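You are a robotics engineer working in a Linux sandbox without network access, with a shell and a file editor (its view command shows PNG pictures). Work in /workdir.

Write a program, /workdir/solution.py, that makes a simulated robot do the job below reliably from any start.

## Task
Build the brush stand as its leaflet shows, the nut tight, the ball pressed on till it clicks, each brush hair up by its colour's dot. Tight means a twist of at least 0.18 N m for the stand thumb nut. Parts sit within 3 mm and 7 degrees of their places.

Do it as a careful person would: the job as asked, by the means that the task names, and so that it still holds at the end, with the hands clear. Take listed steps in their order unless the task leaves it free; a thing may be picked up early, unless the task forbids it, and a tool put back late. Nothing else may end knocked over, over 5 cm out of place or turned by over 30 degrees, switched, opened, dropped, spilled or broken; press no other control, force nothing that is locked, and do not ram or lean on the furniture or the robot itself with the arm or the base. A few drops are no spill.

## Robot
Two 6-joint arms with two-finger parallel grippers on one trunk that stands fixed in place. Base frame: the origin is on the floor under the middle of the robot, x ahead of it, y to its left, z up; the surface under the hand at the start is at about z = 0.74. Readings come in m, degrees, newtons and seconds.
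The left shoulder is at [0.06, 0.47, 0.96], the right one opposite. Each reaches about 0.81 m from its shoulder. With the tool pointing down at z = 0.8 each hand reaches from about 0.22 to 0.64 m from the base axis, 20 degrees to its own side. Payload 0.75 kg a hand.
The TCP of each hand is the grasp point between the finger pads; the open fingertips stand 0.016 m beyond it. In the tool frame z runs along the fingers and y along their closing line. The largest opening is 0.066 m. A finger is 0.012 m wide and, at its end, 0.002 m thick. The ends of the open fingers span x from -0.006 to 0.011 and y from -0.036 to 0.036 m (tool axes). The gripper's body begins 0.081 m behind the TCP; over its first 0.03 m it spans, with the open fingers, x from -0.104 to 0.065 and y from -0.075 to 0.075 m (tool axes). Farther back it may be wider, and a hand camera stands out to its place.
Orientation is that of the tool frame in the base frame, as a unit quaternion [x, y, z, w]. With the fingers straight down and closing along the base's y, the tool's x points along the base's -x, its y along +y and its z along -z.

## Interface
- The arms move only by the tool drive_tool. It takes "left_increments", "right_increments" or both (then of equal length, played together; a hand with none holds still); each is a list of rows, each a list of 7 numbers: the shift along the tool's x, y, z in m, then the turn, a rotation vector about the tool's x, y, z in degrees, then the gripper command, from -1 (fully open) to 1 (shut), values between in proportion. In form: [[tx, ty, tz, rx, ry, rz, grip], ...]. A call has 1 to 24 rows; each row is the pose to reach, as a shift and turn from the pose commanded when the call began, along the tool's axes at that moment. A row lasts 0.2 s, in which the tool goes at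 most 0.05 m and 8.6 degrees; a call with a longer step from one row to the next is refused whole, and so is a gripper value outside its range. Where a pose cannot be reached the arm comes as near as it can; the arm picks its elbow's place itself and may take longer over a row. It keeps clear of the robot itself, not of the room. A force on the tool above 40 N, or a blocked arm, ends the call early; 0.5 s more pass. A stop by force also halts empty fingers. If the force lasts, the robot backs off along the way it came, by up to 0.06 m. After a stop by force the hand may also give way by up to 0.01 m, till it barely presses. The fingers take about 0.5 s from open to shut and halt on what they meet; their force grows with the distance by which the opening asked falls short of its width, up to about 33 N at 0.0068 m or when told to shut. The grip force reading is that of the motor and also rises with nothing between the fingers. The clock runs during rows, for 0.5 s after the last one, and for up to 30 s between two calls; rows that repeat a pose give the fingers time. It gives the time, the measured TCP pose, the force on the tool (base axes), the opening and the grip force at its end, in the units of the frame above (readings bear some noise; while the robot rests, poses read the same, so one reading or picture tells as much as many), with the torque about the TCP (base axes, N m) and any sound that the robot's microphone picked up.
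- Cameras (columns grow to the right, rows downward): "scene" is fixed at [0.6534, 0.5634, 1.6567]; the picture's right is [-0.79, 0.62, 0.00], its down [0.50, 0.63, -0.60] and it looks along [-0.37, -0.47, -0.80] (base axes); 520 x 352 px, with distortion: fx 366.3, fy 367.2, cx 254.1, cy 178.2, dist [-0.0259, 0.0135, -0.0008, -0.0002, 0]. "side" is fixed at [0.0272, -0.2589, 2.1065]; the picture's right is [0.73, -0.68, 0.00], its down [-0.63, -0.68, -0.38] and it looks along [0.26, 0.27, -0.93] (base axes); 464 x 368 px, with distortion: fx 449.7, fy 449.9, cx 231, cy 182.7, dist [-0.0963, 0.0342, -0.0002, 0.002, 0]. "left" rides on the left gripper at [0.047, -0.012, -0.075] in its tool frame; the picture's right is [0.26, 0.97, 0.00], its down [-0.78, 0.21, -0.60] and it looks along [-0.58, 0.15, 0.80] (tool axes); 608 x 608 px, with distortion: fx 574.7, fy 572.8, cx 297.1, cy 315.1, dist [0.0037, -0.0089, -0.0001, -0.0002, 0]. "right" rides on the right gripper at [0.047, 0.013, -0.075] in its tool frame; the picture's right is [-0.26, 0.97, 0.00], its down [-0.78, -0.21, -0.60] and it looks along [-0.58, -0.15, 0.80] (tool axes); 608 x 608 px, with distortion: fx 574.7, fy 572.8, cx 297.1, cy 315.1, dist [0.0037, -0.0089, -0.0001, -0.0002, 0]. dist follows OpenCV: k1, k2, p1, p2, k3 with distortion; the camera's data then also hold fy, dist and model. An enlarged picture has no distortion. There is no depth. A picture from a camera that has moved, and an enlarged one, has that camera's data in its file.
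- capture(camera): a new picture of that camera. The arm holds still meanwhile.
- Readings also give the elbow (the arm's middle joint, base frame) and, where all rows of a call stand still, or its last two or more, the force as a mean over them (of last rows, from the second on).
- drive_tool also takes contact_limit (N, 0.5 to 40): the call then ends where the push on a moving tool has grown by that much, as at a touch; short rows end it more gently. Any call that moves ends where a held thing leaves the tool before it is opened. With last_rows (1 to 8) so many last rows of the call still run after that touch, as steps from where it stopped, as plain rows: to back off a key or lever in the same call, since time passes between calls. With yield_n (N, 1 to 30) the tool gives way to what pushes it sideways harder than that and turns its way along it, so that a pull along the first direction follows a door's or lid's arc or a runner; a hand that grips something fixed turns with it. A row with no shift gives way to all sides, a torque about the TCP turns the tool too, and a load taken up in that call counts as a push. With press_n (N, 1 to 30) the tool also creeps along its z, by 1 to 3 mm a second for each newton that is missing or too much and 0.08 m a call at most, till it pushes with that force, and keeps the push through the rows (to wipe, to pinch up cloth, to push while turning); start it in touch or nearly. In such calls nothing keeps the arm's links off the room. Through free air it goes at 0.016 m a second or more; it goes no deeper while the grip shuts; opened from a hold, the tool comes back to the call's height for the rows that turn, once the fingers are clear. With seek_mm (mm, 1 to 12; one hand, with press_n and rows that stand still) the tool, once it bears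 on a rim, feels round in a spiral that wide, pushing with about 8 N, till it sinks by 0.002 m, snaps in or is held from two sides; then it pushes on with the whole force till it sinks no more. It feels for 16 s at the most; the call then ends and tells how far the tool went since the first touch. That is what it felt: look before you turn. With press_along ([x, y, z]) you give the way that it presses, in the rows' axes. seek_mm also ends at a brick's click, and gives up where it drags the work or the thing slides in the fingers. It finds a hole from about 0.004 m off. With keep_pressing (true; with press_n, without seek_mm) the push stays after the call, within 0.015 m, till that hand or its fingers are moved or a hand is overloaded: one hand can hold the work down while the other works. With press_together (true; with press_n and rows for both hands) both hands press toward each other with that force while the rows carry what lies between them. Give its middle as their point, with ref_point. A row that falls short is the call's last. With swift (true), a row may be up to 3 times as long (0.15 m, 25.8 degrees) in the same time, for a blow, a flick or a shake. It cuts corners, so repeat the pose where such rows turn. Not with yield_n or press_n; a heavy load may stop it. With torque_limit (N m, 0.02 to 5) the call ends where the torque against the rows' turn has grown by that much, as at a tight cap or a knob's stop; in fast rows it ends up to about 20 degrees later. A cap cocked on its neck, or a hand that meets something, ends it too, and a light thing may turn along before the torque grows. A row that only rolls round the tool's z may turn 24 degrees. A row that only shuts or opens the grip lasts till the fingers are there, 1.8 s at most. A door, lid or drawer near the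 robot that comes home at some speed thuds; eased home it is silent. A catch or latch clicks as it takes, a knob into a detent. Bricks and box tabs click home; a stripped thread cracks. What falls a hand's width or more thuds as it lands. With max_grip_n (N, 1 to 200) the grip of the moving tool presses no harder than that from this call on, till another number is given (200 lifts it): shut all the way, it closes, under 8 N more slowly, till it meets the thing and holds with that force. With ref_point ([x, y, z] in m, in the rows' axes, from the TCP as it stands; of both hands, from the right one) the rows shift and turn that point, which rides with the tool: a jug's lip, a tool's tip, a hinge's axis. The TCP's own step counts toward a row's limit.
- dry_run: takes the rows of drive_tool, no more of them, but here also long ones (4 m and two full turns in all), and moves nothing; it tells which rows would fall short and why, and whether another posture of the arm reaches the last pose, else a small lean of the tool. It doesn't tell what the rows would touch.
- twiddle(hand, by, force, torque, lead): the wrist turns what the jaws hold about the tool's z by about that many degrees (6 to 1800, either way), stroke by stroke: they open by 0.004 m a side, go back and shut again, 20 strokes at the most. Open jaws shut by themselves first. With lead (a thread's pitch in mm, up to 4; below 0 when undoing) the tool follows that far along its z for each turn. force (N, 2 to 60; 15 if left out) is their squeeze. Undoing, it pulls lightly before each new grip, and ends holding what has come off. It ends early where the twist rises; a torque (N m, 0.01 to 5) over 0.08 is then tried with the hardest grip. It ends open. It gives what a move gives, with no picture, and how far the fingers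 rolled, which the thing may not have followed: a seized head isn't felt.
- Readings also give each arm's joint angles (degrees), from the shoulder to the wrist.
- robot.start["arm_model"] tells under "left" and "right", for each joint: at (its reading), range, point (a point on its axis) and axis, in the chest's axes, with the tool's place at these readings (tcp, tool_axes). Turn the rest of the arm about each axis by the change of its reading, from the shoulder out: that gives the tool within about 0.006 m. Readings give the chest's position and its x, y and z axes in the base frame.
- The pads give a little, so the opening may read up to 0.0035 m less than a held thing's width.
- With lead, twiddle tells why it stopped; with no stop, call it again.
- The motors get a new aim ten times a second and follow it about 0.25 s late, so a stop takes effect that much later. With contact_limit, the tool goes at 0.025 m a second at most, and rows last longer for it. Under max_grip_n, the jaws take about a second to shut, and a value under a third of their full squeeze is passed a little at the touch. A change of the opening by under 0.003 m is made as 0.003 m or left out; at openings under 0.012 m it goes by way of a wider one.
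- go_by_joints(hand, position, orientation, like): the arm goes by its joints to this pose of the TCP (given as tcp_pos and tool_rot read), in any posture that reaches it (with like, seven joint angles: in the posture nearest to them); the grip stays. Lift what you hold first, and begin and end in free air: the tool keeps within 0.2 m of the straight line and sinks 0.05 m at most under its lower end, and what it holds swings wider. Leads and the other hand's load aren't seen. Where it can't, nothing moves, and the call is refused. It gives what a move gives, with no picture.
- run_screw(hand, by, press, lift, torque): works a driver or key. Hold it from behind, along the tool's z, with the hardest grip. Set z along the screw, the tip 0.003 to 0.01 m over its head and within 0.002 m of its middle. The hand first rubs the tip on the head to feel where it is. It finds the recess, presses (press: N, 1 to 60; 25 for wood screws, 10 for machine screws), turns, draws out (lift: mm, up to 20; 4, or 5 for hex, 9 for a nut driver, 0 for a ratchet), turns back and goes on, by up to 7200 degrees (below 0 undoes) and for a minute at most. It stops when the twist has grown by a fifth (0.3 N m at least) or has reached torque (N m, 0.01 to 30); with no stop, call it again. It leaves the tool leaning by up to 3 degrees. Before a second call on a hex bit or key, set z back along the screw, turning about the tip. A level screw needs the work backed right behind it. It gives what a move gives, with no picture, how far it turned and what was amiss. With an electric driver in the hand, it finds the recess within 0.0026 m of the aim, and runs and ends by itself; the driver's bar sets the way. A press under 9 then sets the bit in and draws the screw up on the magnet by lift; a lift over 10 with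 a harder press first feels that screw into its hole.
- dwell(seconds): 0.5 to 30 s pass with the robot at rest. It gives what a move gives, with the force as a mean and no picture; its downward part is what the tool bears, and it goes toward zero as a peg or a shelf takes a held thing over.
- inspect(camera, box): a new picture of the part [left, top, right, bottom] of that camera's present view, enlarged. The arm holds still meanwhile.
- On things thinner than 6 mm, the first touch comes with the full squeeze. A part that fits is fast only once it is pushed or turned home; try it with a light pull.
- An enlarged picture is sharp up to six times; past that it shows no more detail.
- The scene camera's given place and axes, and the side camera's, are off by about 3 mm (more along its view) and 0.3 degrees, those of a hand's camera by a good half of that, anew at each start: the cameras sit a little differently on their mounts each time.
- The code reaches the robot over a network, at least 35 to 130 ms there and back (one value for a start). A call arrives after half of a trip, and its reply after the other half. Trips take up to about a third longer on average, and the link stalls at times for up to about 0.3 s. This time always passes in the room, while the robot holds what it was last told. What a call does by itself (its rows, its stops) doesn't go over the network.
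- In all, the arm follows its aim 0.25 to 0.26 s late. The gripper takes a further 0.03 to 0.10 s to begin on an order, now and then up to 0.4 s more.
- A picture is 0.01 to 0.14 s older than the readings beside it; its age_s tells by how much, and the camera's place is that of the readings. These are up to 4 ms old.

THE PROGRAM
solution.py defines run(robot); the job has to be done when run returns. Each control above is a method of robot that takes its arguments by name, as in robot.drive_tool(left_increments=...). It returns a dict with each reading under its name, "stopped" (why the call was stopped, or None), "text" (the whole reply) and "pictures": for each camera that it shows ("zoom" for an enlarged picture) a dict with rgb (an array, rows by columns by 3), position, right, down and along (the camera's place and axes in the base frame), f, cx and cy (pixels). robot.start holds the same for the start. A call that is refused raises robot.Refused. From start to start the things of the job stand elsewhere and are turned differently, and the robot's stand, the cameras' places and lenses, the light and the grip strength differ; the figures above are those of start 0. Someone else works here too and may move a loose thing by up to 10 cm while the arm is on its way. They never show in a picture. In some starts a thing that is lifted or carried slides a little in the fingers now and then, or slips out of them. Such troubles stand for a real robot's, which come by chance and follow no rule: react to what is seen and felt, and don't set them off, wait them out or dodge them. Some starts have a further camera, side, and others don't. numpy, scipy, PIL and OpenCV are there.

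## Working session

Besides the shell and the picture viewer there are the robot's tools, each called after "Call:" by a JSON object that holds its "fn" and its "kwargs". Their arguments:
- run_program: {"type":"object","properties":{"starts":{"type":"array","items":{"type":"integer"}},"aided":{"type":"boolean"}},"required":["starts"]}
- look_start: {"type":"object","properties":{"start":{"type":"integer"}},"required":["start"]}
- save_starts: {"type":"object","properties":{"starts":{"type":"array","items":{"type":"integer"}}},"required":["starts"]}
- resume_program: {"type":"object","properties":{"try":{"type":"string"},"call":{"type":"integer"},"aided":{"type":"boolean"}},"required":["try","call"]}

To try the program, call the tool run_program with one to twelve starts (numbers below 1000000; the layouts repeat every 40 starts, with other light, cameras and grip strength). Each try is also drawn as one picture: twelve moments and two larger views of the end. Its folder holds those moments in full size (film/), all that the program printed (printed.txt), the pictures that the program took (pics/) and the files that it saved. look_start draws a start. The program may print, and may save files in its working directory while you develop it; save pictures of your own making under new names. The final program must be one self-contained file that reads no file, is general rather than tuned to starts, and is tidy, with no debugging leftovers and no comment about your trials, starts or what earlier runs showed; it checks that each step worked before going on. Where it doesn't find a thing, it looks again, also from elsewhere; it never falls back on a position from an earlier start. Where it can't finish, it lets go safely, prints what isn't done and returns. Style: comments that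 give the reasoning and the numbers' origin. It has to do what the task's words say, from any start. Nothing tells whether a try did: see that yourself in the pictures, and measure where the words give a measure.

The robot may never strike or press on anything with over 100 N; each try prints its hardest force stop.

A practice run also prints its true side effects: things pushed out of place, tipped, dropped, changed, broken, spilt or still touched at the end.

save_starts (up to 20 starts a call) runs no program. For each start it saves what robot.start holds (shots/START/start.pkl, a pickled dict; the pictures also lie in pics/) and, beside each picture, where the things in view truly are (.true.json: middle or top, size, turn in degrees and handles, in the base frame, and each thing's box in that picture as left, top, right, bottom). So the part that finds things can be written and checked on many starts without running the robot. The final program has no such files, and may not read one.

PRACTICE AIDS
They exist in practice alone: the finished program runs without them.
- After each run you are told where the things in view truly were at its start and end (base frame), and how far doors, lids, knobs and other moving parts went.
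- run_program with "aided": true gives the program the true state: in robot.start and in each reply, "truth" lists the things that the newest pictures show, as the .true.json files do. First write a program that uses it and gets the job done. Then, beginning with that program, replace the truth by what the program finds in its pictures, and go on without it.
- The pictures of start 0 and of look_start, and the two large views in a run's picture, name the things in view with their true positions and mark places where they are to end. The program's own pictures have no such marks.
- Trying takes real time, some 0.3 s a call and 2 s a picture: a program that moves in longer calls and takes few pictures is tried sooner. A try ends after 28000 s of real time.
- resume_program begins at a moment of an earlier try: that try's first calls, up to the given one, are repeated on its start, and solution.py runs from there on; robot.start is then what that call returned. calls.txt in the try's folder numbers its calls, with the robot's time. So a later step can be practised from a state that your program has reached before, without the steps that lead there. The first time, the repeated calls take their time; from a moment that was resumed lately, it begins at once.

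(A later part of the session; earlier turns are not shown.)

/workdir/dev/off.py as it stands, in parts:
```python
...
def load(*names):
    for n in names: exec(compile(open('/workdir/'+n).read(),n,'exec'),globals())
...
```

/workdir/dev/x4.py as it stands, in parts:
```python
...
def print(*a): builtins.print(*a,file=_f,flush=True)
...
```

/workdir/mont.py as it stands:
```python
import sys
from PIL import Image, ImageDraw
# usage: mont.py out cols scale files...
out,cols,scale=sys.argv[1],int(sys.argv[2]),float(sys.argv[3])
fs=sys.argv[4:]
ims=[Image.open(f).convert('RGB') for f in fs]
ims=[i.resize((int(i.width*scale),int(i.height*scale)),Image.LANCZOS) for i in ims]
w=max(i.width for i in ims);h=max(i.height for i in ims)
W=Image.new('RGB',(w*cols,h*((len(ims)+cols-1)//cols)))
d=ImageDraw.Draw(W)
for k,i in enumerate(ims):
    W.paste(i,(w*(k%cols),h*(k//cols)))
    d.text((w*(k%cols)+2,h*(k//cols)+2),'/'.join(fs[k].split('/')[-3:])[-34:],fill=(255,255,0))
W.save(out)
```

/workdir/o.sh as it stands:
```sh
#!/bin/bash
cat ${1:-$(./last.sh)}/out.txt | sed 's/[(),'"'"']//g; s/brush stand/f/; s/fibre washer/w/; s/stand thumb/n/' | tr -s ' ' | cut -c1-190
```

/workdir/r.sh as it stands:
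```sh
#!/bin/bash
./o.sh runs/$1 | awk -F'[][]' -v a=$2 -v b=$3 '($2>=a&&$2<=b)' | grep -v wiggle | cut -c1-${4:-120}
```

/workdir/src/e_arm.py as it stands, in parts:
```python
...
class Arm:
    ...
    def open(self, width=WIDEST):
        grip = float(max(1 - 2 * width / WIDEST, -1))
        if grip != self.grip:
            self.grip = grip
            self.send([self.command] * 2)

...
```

View /tmp/m.png

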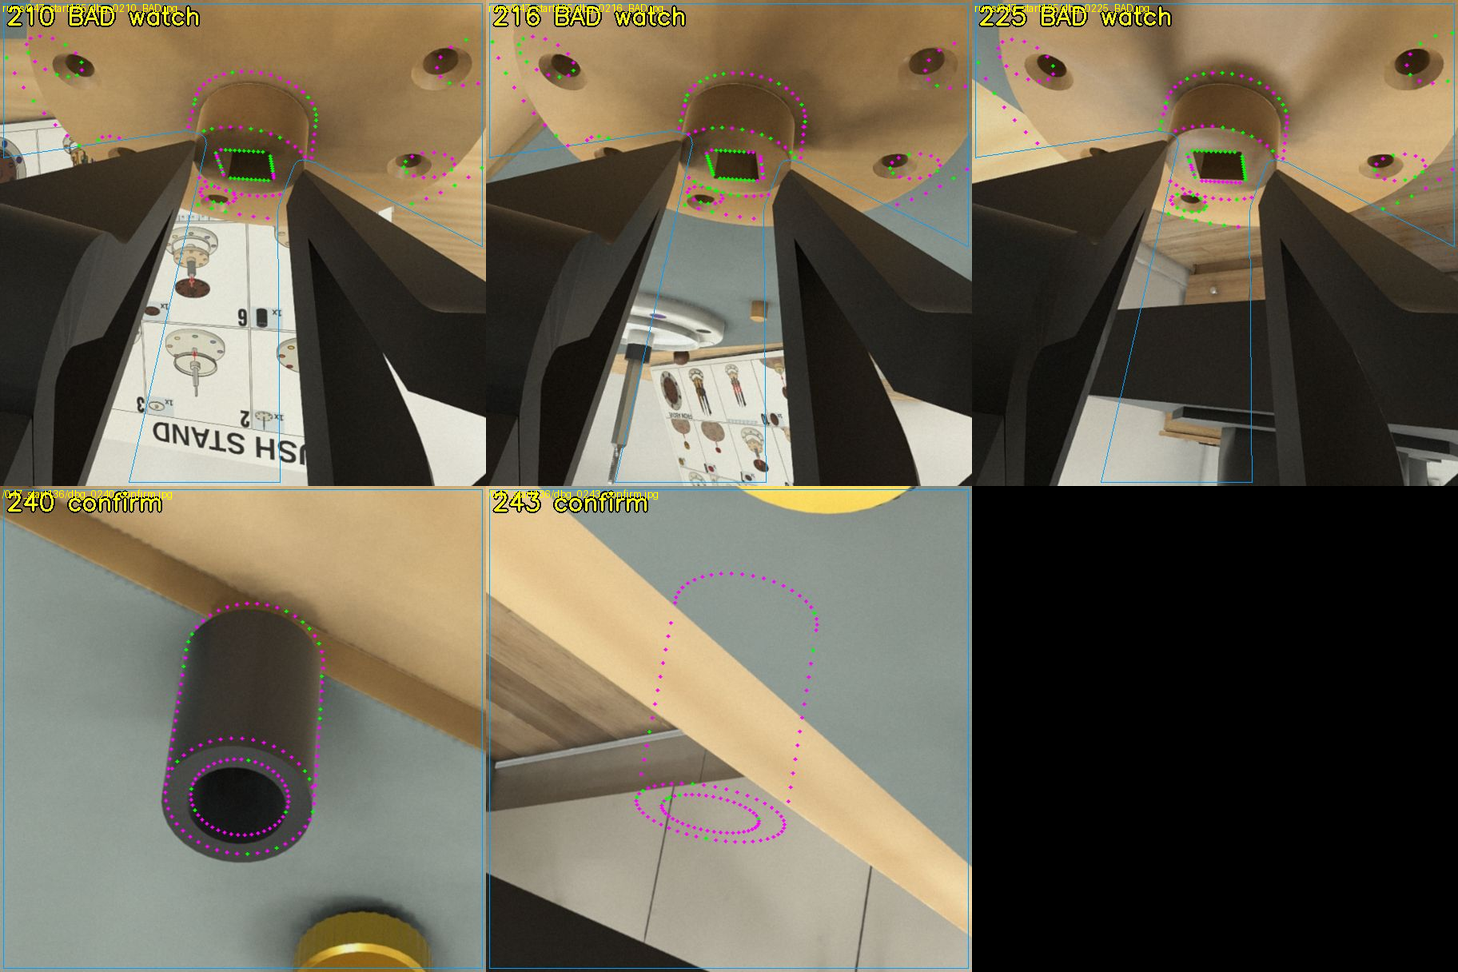

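```bash
cd /workdir && python dev/j.py 047_start136 266 286 right 2>&1 | cut -c1-200; cat dev/j.py; cat > /tmp/a.py <<'E'
import pickle,numpy as np
log=[l for l in pickle.load(open('/workdir/runs/047_start136/log.pkl','rb')) if l[0]!='note']
for i in (274,277,278,281,282):
    l=log[i]; print(i,l[0],{k:(np.round(v,2).tolist() if 'incr' not in k else len(v)) for k,v in l[1].items() if k!='hand'}); print('   ',[x for x in l[2]['text'].split('\n') if not x.startswith(('left_','right_','chest','time'))])
E
python /tmp/a.py; cat src/b_kinematics.py
```

```text
266 drive_tool 0 [2.1, -32.5, 0.0, 116.4, -4.7, 92.7, 1.4] [0.2593, -0.479, 1.0777] [5.1, -0.4, 1.1] 0.066  [] 
267 inspect 0 None None None None  [] 
268 drive_tool 0 [2.1, -32.5, 0.0, 116.4, -4.7, 92.7, 1.4] [0.2593, -0.479, 1.0777] [5.3, 0.4, 2.2] 0.066  [] 
269 go_by_joints 0 [2.1, -32.5, 0.0, 116.4, -4.7, 92.7, 1.4] [0.2593, -0.479, 1.0777] [4.0, -0.3, 1.6] 0.066  [ 11.   4.   0. 142.   3.  10.  -0.] 
270 drive_tool 0 [2.1, -32.5, 0.0, 116.4, -4.7, 92.7, 1.4] [0.2593, -0.479, 1.0777] [4.1, -0.6, 2.5] 0.066  [] 
271 drive_tool 23 [30.2, 58.6, 0.0, 43.5, 25.4, 67.1, -79.6] [0.5578, -0.0892, 0.8246] [-18.0, -10.0, 2.2] 0.066  [] 
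272 inspect 0 None None None None  [] 
273 drive_tool 24 [54.0, 40.5, 0.0, 20.9, -15.2, 81.8, 44.4] [0.4661, 0.0008, 1.1399] [11.5, 15.4, 5.5] 0.066  [] 
274 drive_tool 24 [68.9, 71.4, 0.0, 1.7, -40.9, 94.8, 81.1] [0.404, 0.06, 0.9375] [3.9, 7.2, 4.3] 0.066  [] 
275 dwell 0 [68.9, 71.4, 0.0, 1.7, -40.9, 94.8, 81.1] [0.4039, 0.06, 0.9374] [3.7, 9.1, 4.5] 0.066  [] 
276 dwell 0 [68.9, 71.4, 0.0, 1.7, -40.9, 94.8, 81.1] [0.4039, 0.06, 0.9374] [3.1, 8.7, 4.1] 0.066  [] 
277 go_by_joints 0 [68.9, 71.4, 0.0, 1.9, -41.1, 94.8, 81.0] [0.4043, 0.0596, 0.9372] [-2.4, -7.3, -3.9] 0.066  [ 69.  70.   0.   1. -41.  95.  81.] 
278 drive_tool 24 [31.9, 60.6, 0.0, 1.2, 20.3, 93.5, -63.1] [0.5604, -0.0765, 1.0267] [-13.8, -9.1, -13.6] 0.066  [] 
279 dwell 0 [31.9, 60.6, 0.0, 1.2, 20.4, 93.5, -63.1] [0.5603, -0.0765, 1.0267] [-13.3, -9.7, -13.8] 0.066  [] 
280 dwell 0 [31.9, 60.6, 0.0, 1.2, 20.4, 93.5, -63.1] [0.5603, -0.0765, 1.0267] [-14.4, -8.7, -14.2] 0.066  [] 
281 go_by_joints 0 [31.9, 60.6, 0.0, 1.8, 20.6, 93.1, -63.5] [0.5604, -0.0755, 1.0238] [0.1, -0.3, -3.7] 0.066  [ 32.  59.   0.   1.  21.  93. -63.] 
282 drive_tool 24 [4.3, 39.5, 0.0, 1.9, -7.7, 126.8, -6.0] [0.5352, -0.4559, 1.1843] [1.8, -0.3, 1.5] 0.066  [] 
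283 dwell 0 [4.3, 39.5, 0.0, 1.9, -7.7, 126.8, -6.0] [0.5352, -0.4559, 1.1843] [1.4, -0.3, 1.8] 0.066  [] 
284 dwell 0 [4.3, 39.5, 0.0, 1.9, -7.7, 126.8, -6.0] [0.5352, -0.4559, 1.1843] [1.0, -0.6, 1.7] 0.066  [] 
285 go_by_joints 0 [4.4, 36.3, 0.0, 9.7, -7.6, 123.0, -5.6] [0.5391, -0.4558, 1.1794] [1.2, 0.1, -6.6] 0.066  [  4.  38.   0.   2.  -8. 127.  -6.] 
286 drive_tool 22 [29.9, 59.0, 0.0, 43.9, 25.7, 67.0, -80.5] [0.5573, -0.0918, 0.8183] [4.6, 3.8, 3.3] 0.066  [] 
import pickle,sys,numpy as np
log=pickle.load(open('/workdir/runs/%s/log.pkl'%sys.argv[1],'rb'))
for l in log:
    if int(sys.argv[2])<=l[2].get('call',-1)<=int(sys.argv[3]):
        s=sys.argv[4]; print(l[2]['call'],l[0],len(l[1].get(s+'_increments',[])),l[2].get(s+'_joint angles'),l[2].get(s+'_tcp_pos'),l[2].get(s+'_wrist_force'),l[2].get(s+'_grip_width'),l[2].get('heard') or '',np.round(l[1].get('like',[])), l[2]['text'][:200] if len(sys.argv)>5 else '')
274 drive_tool {'right_increments': 24}
    ["right joints allow a turn about the tool's z of: [80.0, -270.0]"]
277 go_by_joints {'position': [0.41, 0.06, 0.96], 'orientation': [0.17, 0.92, 0.02, 0.36], 'like': [68.9, 69.87, 0.0, 1.36, -41.33, 94.74, 81.09]}
    []
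278 drive_tool {'right_increments': 24}
    ["right joints allow a turn about the tool's z of: [240.0, -100.0]"]
281 go_by_joints {'position': [0.56, -0.08, 1.05], 'orientation': [0.74, -0.61, -0.1, -0.26], 'like': [31.9, 59.12, 0.0, 0.87, 20.65, 93.39, -63.08]}
    []
282 drive_tool {'right_increments': 24}
    ["right joints allow a turn about the tool's z of: [0.0, 0.0]", 'stops so far: 1', 'stopped in row 24 (right hand): the arm was blocked; the commanded pose is now the measured one']
# ---------------------------------------------------------------------------
# The arm's kinematics, about its shoulder (lengths and ranges: arm_model)
# ---------------------------------------------------------------------------

UPPER_ARM = np.array([0.05955, 0.0, 0.3])
FOREARM = 0.3
HAND = 0.1997
WIDEST = 0.066
FINGER_TIP = 16 * MM
FINGER_MIDDLE = 2.7 * MM
# The stretched arm spans 0.606 m; the last 5 mm are left for corrections.
LONGEST_SPAN = 0.601
# The joints' ranges, less the degree by which commands lead. The shoulder sags a degree beyond its command.
LOWEST = np.array([-174, -101, 5, -174, -104, -174]) * DEG
HIGHEST = np.array([174, 71, 175, 174, 125, 174]) * DEG


def about_z(angle):
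    c, s = math.cos(angle), math.sin(angle)
    return np.array([[c, -s, 0.0], [s, c, 0.0], [0.0, 0.0, 1.0]])


def about_y(angle):
    c, s = math.cos(angle), math.sin(angle)
    return np.array([[c, 0.0, s], [0.0, 1.0, 0.0], [-s, 0.0, c]])


def links(joints):
    """The tool's pose, the elbow, the wrist and the six joint axes."""
    waist = about_z(joints[0])
    upper = waist @ about_y(joints[1])
    fore = upper @ about_y(joints[2]) @ about_z(joints[3])
    hand = fore @ about_y(joints[4]) @ about_z(joints[5])
    elbow = upper @ UPPER_ARM
    wrist = elbow + FOREARM * fore[:, 2]
    axes = np.array([Z, waist[:, 1], waist[:, 1], fore[:, 2], fore[:, 1], hand[:, 2]])
    return pose(hand, wrist + HAND * hand[:, 2]), elbow, wrist, axes


def postures(tool):
    """The two elbow-up postures that put the tool at this pose, if it is within reach."""
    x, y, z = tool[:3, 3] - HAND * tool[:3, 2]
    out = math.hypot(x, y)
    span = math.hypot(out, z)
    if span > LONGEST_SPAN or out < 0.07:
        return []
    upper, crook = math.hypot(UPPER_ARM[0], UPPER_ARM[2]), math.atan2(UPPER_ARM[0], UPPER_ARM[2])
    bend = math.acos((span ** 2 - upper ** 2 - FOREARM ** 2) / (2 * upper * FOREARM))
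    waist = math.atan2(y, x)
    shoulder = math.atan2(out, z) - math.atan2(FOREARM * math.sin(bend), upper + FOREARM * math.cos(bend)) - crook
    elbow = bend + crook
    rest = (about_z(waist) @ about_y(shoulder + elbow)).T @ tool[:3, :3]
    roll, pitch = math.atan2(rest[1, 2], rest[0, 2]), math.acos(max(-1.0, min(1.0, rest[2, 2])))
    spin = math.atan2(rest[2, 1], -rest[2, 0])
    return np.array([[waist, shoulder, elbow, roll, pitch, spin],
                     [waist, shoulder, elbow, wrap(roll + math.pi), -pitch, wrap(spin + math.pi)]])


def spare(path):
    """The least angle that is left to a joint's stop."""
    return np.minimum(path - LOWEST, HIGHEST - path).min()


def bent(joints, like):
    """The same posture with the wrist bent by at least 10 degrees, to the side that it has in like."""
    sense = math.copysign(1, like[4])
    return np.r_[joints[:4], sense * max(sense * joints[4], 10 * DEG), joints[5]]


def sparing_wrist(corners):
    """A way through these postures on which only the wrist's pitch moves while the wrist is nearly straight.

    The robot is given poses, and there these don't tell how the forearm is to roll.
    """
    way = [corners[0]]
    for a, b in zip(corners, corners[1:]):
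        crossing = [bent(a + (b - a) * a[4] / (a[4] - b[4]), end) for end in (a, b)] if a[4] * b[4] < 0 else []
        for joints in (bent(a, a), *crossing, bent(b, b), b):
            if not np.array_equal(joints, way[-1]):
                way.append(joints)
    return way


def gravity_torques(joints, push=0.0):
    """What the links' weight puts on each joint, in N m, while the fingertips push down with that force.

    The masses are those usual for an arm of this size.
    """
    tool, elbow, wrist, axes = links(joints)
    weights = np.r_[9.81 * np.array([0.0, 0.79, 0.32, 0.41, 0.115, 0.59]), -push]
    middles = np.array([0 * elbow, 0.69 * elbow, elbow + 0.35 * (wrist - elbow), elbow + 0.84 * (wrist - elbow),
                        *apply(tool, [(0, 0, -0.153), (-0.024, 0, -0.078), (FINGER_MIDDLE, 0, FINGER_TIP)])])
    pivots = np.array([0 * elbow, 0 * elbow, elbow, wrist, wrist, wrist])
    levers = np.array([weights[k:] @ (middles[k:] - pivots[k]) for k in range(6)])
    return axes[:, 1] * levers[:, 0] - axes[:, 0] * levers[:, 1]
```

```bash
cd /workdir && ./r.sh 047_start136 1055 1260 130 | grep -v home_in; python mont.py /tmp/m.png 4 0.62 runs/047_start136/dbg_107[34]_BAD.jpg $(ls runs/047_start136/dbg_1{08,09,10,11}*_watch.jpg | tail -4) $(ls runs/047_start136/dbg_11[67]*_watch.jpg | tail -2)
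```

```text
[1055] lower True 8 calls -1.4 [-1.6 -0.6]
[1059] measure 0.97/159 err [-0.9 0.2 1.4] lean 1/T179 h 0.4
[1059] DONE fit black brush
[1059] PLAN white brush right slant 65 strain 0.5 0.6 crowd 1.8 1.1 cpu 2
[1063] measure 0.88/70 err [5.2 -2.4 -0.3] lean 0/T180 h -47.3
[1066] measure 0.91/132 err [6.1 -3.7 -0.2] lean 0/T180 h -47.2
[1069] picked 8.3 [31.9]
[1074] TROUBLE in watch : the white brush has slipped [0.41 0.42 0.47]
[1083] watch 0.66/108 SLID [-0.5 9.8 1.7] [-0.8 1.4 1.7] err [-0.8 -6.2 -0.6] lean 2/T180
[1083] hole 1.00 [ 0.6 -0.4 0. ]
[1097] watch 0.54/121 SLID [ 2. 2.2 -5.2] [-0.7 1.6 1.3] err [1.1 -7.8 -0.2] lean 2/T178
[1097] hole 0.82 [ 0.5 -0.2 0. ]
[1103] watch 0.70/122 [ 1. 2.8 -3.5] [-0.5 1.6 1.2] err [2.0 -8.5 -1.0] lean 2/T176
[1103] hole 0.76 [ 0.5 -2.7 0. ]
[1107] watch 0.62/125 [-0.3 -0.6 1.3] [ 0.1 -0.5 -0.3] err [1.8 -8.6 -1.3] lean 1/T174
[1107] hole 0.42 [0. 0. 0.]
[1114] lower False 7 calls 35.0 [ -37.9 -295.1]
[1117] watch 0.61/121 SLID [ -7.6 -14.8 17.6] [ 2.5 -10.8 -4.6] err [4.8 -3.2 -1.2] lean 13/T174
[1117] hole 1.00 [ 0.7 -0.9 0. ]
[1129] watch 0.76/126 SLID [ 6.5 7.9 -12. ] [-0.9 8.8 1.7] err [0.6 -5.9 -0.6] lean 9/T172
[1129] hole 1.00 [ 0.6 -0.6 0. ]
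[1137] watch 0.85/127 SLID [-1. -5.8 2.7] [ 0.5 -1.4 -0.9] err [2.7 -2.7 -1.6] lean 2/T179
[1137] hole 0.63 [ 2.6 7.2 -0. ]
[1147] watch 0.69/127 [-0.3 0.2 0.5] [-0. 0.2 0.1] err [2.5 -2.2 -1.6] lean 0/T179
[1147] hole 0.66 [ 3.5 9.7 -0. ]
[1162] lower False 7 calls 34.9 [ -36.5 -282.6]
[1165] watch 0.72/120 [ 0.7 0.3 -1.4] [-0. 1. 0.2] err [2.0 -1.3 -1.1] lean 1/T178
[1165] hole 1.00 [ 0.6 -0.5 0. ]
[1171] watch 0.94/125 [ 0.2 0.3 -0.8] [-0. 0.5 0.2] err [2.4 -0.8 -1.4] lean 1/T179
[1171] hole 1.00 [ 0.6 -0.5 0. ]
[1178] lower False 7 calls 34.7 [ -37.3 -294.9]
[1179] TROUBLE in place : the white brush sticks on its way down []
[1187] watch 0.93/115 [ 1.5 -0. -3.3] [0. 2. 0.1] err [2.0 -1.1 -2.2] lean 2/T178
[1187] hole 1.00 [ 0.7 -0.4 0. ]
[1195] watch 0.93/123 [ 0.1 0.3 -0.7] [-0. 0.3 0.2] err [1.7 -1.1 -1.8] lean 0/T179
[1195] hole 1.00 [ 0.7 -0.3 -0. ]
[1205] lower True 10 calls -1.3 [ -37.5 -294.5]
[1209] measure 0.88/177 err [1.7 0.5 -0.1] lean 1/T180 h -47.1
[1209] DONE recover
[1220] locate_stand 0.52 [462.4 101.2]
[1220] holes [err [0.0 0.0 0.5] lean 0 yaw -4.0/T0-4 err [0.0 0.0 1.0] lean 0 yaw -3.1/T0-3] -2.8
[1230] confirm white brush True 0.96 err [1.2 -0.4 -0.8] lean 0/T180 cpu 3
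[1230] PLAN white brush right slant 65 strain 2.5 1.2 crowd 1.7 0.9 cpu 2
[1235] measure 0.95/65 err [4.7 -2.0 -0.2] lean 0/T180 h -47.2
[1238] measure 0.96/125 err [5.2 -3.0 -0.1] lean 0/T180 h -47.1
[1241] picked 9.0 [31.8]
[1245] watch 0.95/79 SLID [-2.4 -0.8 4.7] [ 0.2 -0.6 -0.4] err [-0.4 -0.6 0.8] lean 1/T179
[1245] stand 0.57/391 [-0.1 0.2 -1.1]
[1253] watch 0.88/141 [-0.1 0.1 0.1] [-0. -0. 0.] err [-0.8 -0.0 0.7] lean 0/T180
[1253] stand 0.56/384 [-0.1 0.2 -1.1]
```

View /tmp/m.png

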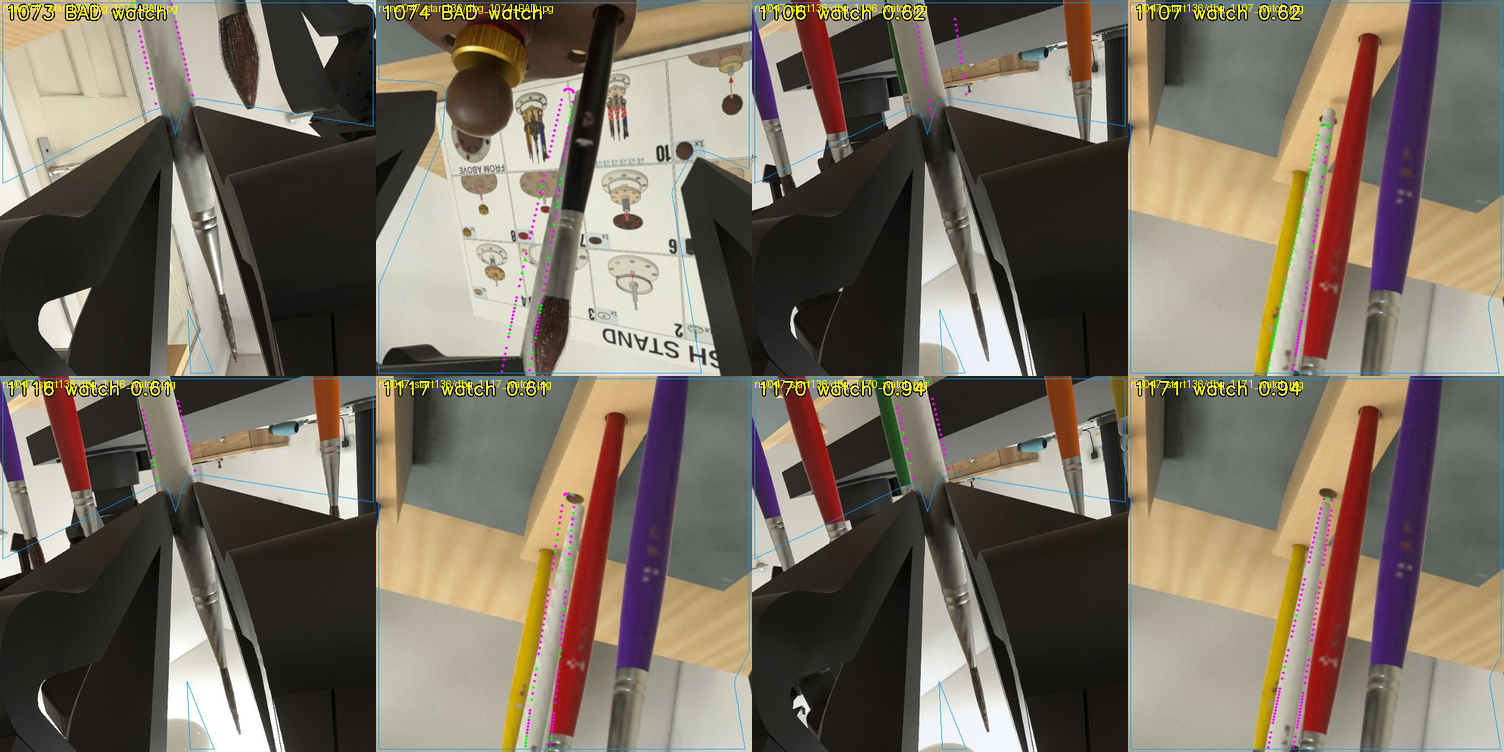

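```bash
cd /workdir && sed -n 30,270p src/d_vision.py
```

```text
        self.rgb = np.ascontiguousarray(picture["rgb"], np.uint8)
        self.focal = np.array([picture["f"], picture.get("fy") or picture["f"]])
        self.centre = np.array([picture["cx"], picture["cy"]])
        self.arm, self.joints, self.opening = arm, arm.joints, arm.opening
        self.reported = camera_pose(picture) @ inverse(arm.mount)
        self.grains, self.paints = {}, None
        self.relocate()

    def relocate(self):
        """Take up the arm's latest calibration and blank out its fingers."""
        self.frame = self.arm.corrected(self.reported, self.joints) @ self.arm.true_mount
        self.eye = self.frame[:3, 3]
        self.free = np.zeros(self.rgb.shape[:2], np.uint8)
        self.free[4:-4, 4:-4] = 1
        self.blank_fingers(self.frame @ inverse(self.arm.true_mount), self.opening)

    def blank_fingers(self, tool, opening):
        band = int(2 * self.arm.mount_doubt * self.scale(tool[:3, 3])) + 1
        for sense in (-1, 1):
            corners = np.vstack([finger_corners(opening, sense, z) for z in (FINGER_TIP, -55 * MM)])
            hull = cv2.convexHull(self.pixels(apply(tool, corners)).astype(np.int32))
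            cv2.fillPoly(self.free, [hull], 0)
            cv2.polylines(self.free, [hull], True, 0, min(band, 100))

    def pixels(self, points):
        local = (points - self.eye) @ self.frame[:3, :3]
        return self.centre + self.focal * local[..., :2] / np.maximum(local[..., 2:], 1e-3)

    def rays(self, pixels):
        flat = (np.asarray(pixels, float) - self.centre) / self.focal
        return unit(np.concatenate([flat, np.ones_like(flat[..., :1])], -1) @ self.frame[:3, :3].T)

    def at_height(self, pixels, height):
        rays = self.rays(pixels)
        return self.eye + rays * (height - self.eye[2]) / np.minimum(rays[..., 2:], -1e-3)

    def scale(self, point):
        """Pixels per metre at this point."""
        return self.focal[0] / max(float((point - self.eye) @ self.frame[:3, 2]), 1e-3)

    def shows(self, pixels):
        return self.at(self.free, pixels) > 0

    def sees(self, points, others):
        """Which points are in the picture and not hidden by those other things."""
        shown = self.shows(self.pixels(points))
        rays = unit(points - self.eye)
        for other in others:
            towards = other.middle - self.eye
            if ((rays @ towards) ** 2 > towards @ towards - other.shape.size ** 2).any():
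                back = inverse(other.frame)
                shown &= ~other.shape.hides(apply(back, points), apply(back, self.eye))
        return shown

    def colours(self, pixels):
        return sample(self.rgb, pixels)

    def balance(self, board):
        """Take out colour cast and exposure, with the board as a grey card: its commonest colour."""
        pixels = self.pixels(apply(board, grid(BOARD_SIDES, 20 * MM).reshape(-1, 3)))
        colours = self.colours(pixels[self.shows(pixels)])
        alike = cdist(colours, colours) < 22
        if len(colours) > 60 and alike.sum(1).max() > 0.35 * len(colours):
            self.arm.gains = BOARD_GREY / np.maximum(colours[alike[alike.sum(1).argmax()]].mean(0), 1)
        hue, saturation, value = cv2.split(hsv(cv2.blur(self.rgb, (3, 3)) * np.float32(self.arm.gains)))
        self.paints = sum(np.uint16(1 << bit) * ((abs(wrap(hue - middle, 360)) <= spread) & (palest <= saturation)
                                                 & (saturation <= fullest) & (darkest <= value) & (value <= brightest))
                          for bit, (middle, spread, palest, fullest, darkest, brightest) in enumerate(PAINTS.values()))

    def painted(self, paint, pixels=None):
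        """Whether the balanced picture shows this paint, at these pixels or at all of them."""
        return (self.paints if pixels is None else self.at(self.paints, pixels)) & (1 << list(PAINTS).index(paint)) > 0

    def at(self, image, pixels):
        limit = np.array(image.shape[1::-1]) - 1
        column, row = np.moveaxis(np.clip(pixels + 0.5, 0, limit).astype(int), -1, 0)
        return image[row, column]

    def edge_directions(self, shrink):
        """At each pixel of the shrunk picture, twice its edge's angle as a complex number up to 1 long."""
        if shrink not in self.grains:
            small, free = (cv2.resize(image.astype(np.float32), None, fx=1 / shrink, fy=1 / shrink,
                                      interpolation=cv2.INTER_AREA) for image in (self.rgb, self.free))
            slopes = (cv2.Sobel(small, -1, 1, 0) + 1j * cv2.Sobel(small, -1, 0, 1)) / 8
            # Faint and strong edges count alike, once well above the grain.
            field = (slopes ** 2).sum(2) / ((abs(slopes) ** 2).sum(2) + 6.0 ** 2) * (free > 0.9)
            self.grains[shrink] = gaussian_filter(field.astype(np.complex64), 0.7)
        return self.grains[shrink]

    def outline(self, shape, frame, others=()):
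        """The shape's visible edge points: in space, in the picture, and their normals there."""
        points, tangents, shown = shape.outline(apply(inverse(frame), self.eye))
        points, tangents = apply(frame, points[shown]), tangents[shown] @ frame[:3, :3].T
        pixels = self.pixels(points)
        shown = self.sees(points, others)
        along = unit(self.pixels(points + 0.1 * MM * tangents) - pixels)
        return points[shown], pixels[shown], np.c_[-along[shown, 1], along[shown, 0]]


def hsv(rgb):
    """Hue in degrees, saturation and value from 0 to 1, for colours in the last axis."""
    rgb = np.asarray(rgb, np.float32)
    return cv2.cvtColor(rgb.reshape(1, -1, 3) / 255, cv2.COLOR_RGB2HSV).reshape(rgb.shape)


def sample(image, pixels):
    """The image's values between its pixels."""
    limit = np.array(image.shape[1::-1]) - 1.001
    pixels = np.clip(pixels, 0, limit)
    whole = pixels.astype(int)
    x, y = whole[..., 0], whole[..., 1]
    u, v = (pixels - whole)[..., :1], (pixels - whole)[..., 1:]
    return ((image[y, x] * (1 - u) + image[y, x + 1] * u) * (1 - v)
            + (image[y + 1, x] * (1 - u) + image[y + 1, x + 1] * u) * v)


def edge_offsets(view, pixels, normals, reach):
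    """How far along its normal each point finds an edge, and how clear that is (0 to 1)."""
    steps = np.arange(-reach - 2, reach + 3)
    across = pixels[:, None] + steps[:, None] * normals[:, None]
    tangents = np.c_[normals[:, 1], -normals[:, 0]][:, None]
    profile = sum(view.colours(across + shift * tangents) for shift in (-1.3, 0, 1.3)) / 3
    slope = np.linalg.norm(profile[:, 2:] - profile[:, :-2], axis=2) / 2
    before, here, after = slope[:, :-2], slope[:, 1:-1], slope[:, 2:]
    # Grain makes slopes of up to about 2 levels a pixel; a ripple beside a
    # far stronger edge is the camera's sharpening.
    peak = (here >= before) & (here > after) & (here > 2.0) & view.shows(across[:, 2:-2])
    peak &= here > 0.35 * cv2.dilate(slope, np.ones((1, 7)))[:, 1:-1]
    clearness = peak * here / (here + 6.0)
    best = np.argmax(clearness * np.exp(-0.5 * (steps[2:-2] / (0.8 * reach)) ** 2), axis=1)
    before, here, after, clearness = (a[np.arange(len(best)), best] for a in (before, here, after, clearness))
    return best - reach + 0.5 * (after - before) / np.maximum(2 * here - before - after, 1e-6), clearness


def match(shape, frame, view, reach, others=(), normal=None):
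    """Slide a guess by up to reach to where its outline best matches the picture: (score, frame).

    It slides in the plane with this normal, or else across the line of sight.
    """
    middle = apply(frame, shape.middle)
    _, pixels, normals = view.outline(shape, frame, others)
    # About 25 pixels to the radius forgive a guess that is a few per cent or degrees out.
    shrink = max(1, round(view.scale(middle) * min(max(shape.radius, 10 * MM), 22 * MM) / 25))
    field = view.edge_directions(shrink)
    steps = int(min(reach * view.scale(middle) / shrink, 70)) + 1
    scores = np.zeros((2 * steps + 1,) * 2)
    padded = np.pad(field, steps + 1)
    for (x, y), phase in zip(((pixels + 0.5) / shrink).astype(int) + 1, (normals[:, 0] - 1j * normals[:, 1]) ** 2):
        scores += (padded[y:y + 2 * steps + 1, x:x + 2 * steps + 1] * phase).real
    offset = (np.array(np.unravel_index(scores.argmax(), scores.shape)[::-1]) - steps) * shrink
    ray = view.rays(view.pixels(middle) + offset)
    normal = ray if normal is None else normal
    moved = view.eye + ray * ((middle - view.eye) @ normal) / (ray @ normal)
    return scores.max() / max(len(pixels), 40), shifted(frame, moved - middle)


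class Fit:
    """A shape's pose fitted to the edges in one or more views.

    doubt is the guess's standard deviation: three shifts and three turns
    along the given axes, about the given pivot in the shape. support tells
    what share of the visible outline lies on an edge.

    Each view may show the shape shifted a little; slips are the shifts to begin
    with. Along the line of sight that is because the radius is known only to
    0.15 mm. Across it, the readings are good to 0.2 mm, and the calibration to
    0.4 mm more for each 0.1 m that a camera is away from the middle of all.
    """

    def __init__(self, shape, guess, views, doubt, others=(), axes=None, pivot=None, reach=6, slips=0):
        pivot = shape.middle if pivot is None else pivot
        spin = np.kron(np.eye(2), np.eye(3) if axes is None else axes)
        sights = np.array([apply(guess, shape.middle) - view.eye for view in views])
        slips, slack = slips + 0 * sights, 0.2 * MM + 0.004 * norm(sights.std(0))
        prior = block_diag(spin @ np.diag(np.asarray(doubt, float) ** -2) @ spin.T,
                           *(np.linalg.inv(slack ** 2 * np.eye(3) + np.outer(depth, depth)) for depth in sights * 0.15 * MM / shape.radius))
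        start = here = guess @ pose(position=pivot)
        for width in (reach, reach, 0.7 * reach, 0.5 * reach, 0.35 * reach, 2, 2, 2):
            width = max(2, round(width))
            slopes, offsets, clearness = zip(*(self.measure(shape, shifted(here, slip), pivot, view, others, width)
                                               for view, slip in zip(views, slips)))
            slopes = np.c_[np.vstack(slopes), block_diag(*(slope[:, :3] for slope in slopes))]
            offsets, clearness = np.concatenate(offsets), np.concatenate(clearness)
            moved, step = np.r_[difference(here, start), slips.ravel()], np.zeros(len(prior))
            for tolerance in (0.7 * width, 0.45 * width, 0.3 * width):
                misses = offsets - slopes @ step
                # An edge point is good to about half a pixel.
                weights = clearness / (1 + (misses / tolerance) ** 2) ** 2 / 0.5 ** 2
                information = slopes.T @ (slopes * weights[:, None]) + prior
                step = np.linalg.solve(information, slopes.T @ (weights * offsets) - prior @ moved)
            here, slips = nudged(here, step[:6]), slips + step[6:].reshape(-1, 3)
        self.frame, self.covariance = here @ pose(position=-pivot), np.linalg.inv(information)[:6, :6]
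        self.count, self.slip = len(offsets), np.linalg.norm(np.cross(slips, unit(sights)), axis=1).max() / slack
        self.hits = float((np.minimum(2 * clearness, 1) * (abs(offsets - slopes @ step) < 1.0)).sum())
        self.support = self.hits / max(self.count, 20)

    @staticmethod
    def measure(shape, here, pivot, view, others, width):
        """For each point of the outline: how its offset changes with the pose, that offset, and its clearness."""
        points, pixels, normals = view.outline(shape, here @ pose(position=-pivot), others)
        if not len(points):
            return np.zeros((0, 6)), np.zeros(0), np.zeros(0)
        depth = (points - view.eye) @ view.frame[:3, 2]
        local = np.c_[normals * view.focal, -(normals * (pixels - view.centre)).sum(1)] / depth[:, None]
        slope = local @ view.frame[:3, :3].T
        offsets, clearness = edge_offsets(view, pixels, normals, width)
        return np.c_[slope, np.cross(points - here[:3, 3], slope)], np.where(clearness > 0, offsets, 0), clearness
```

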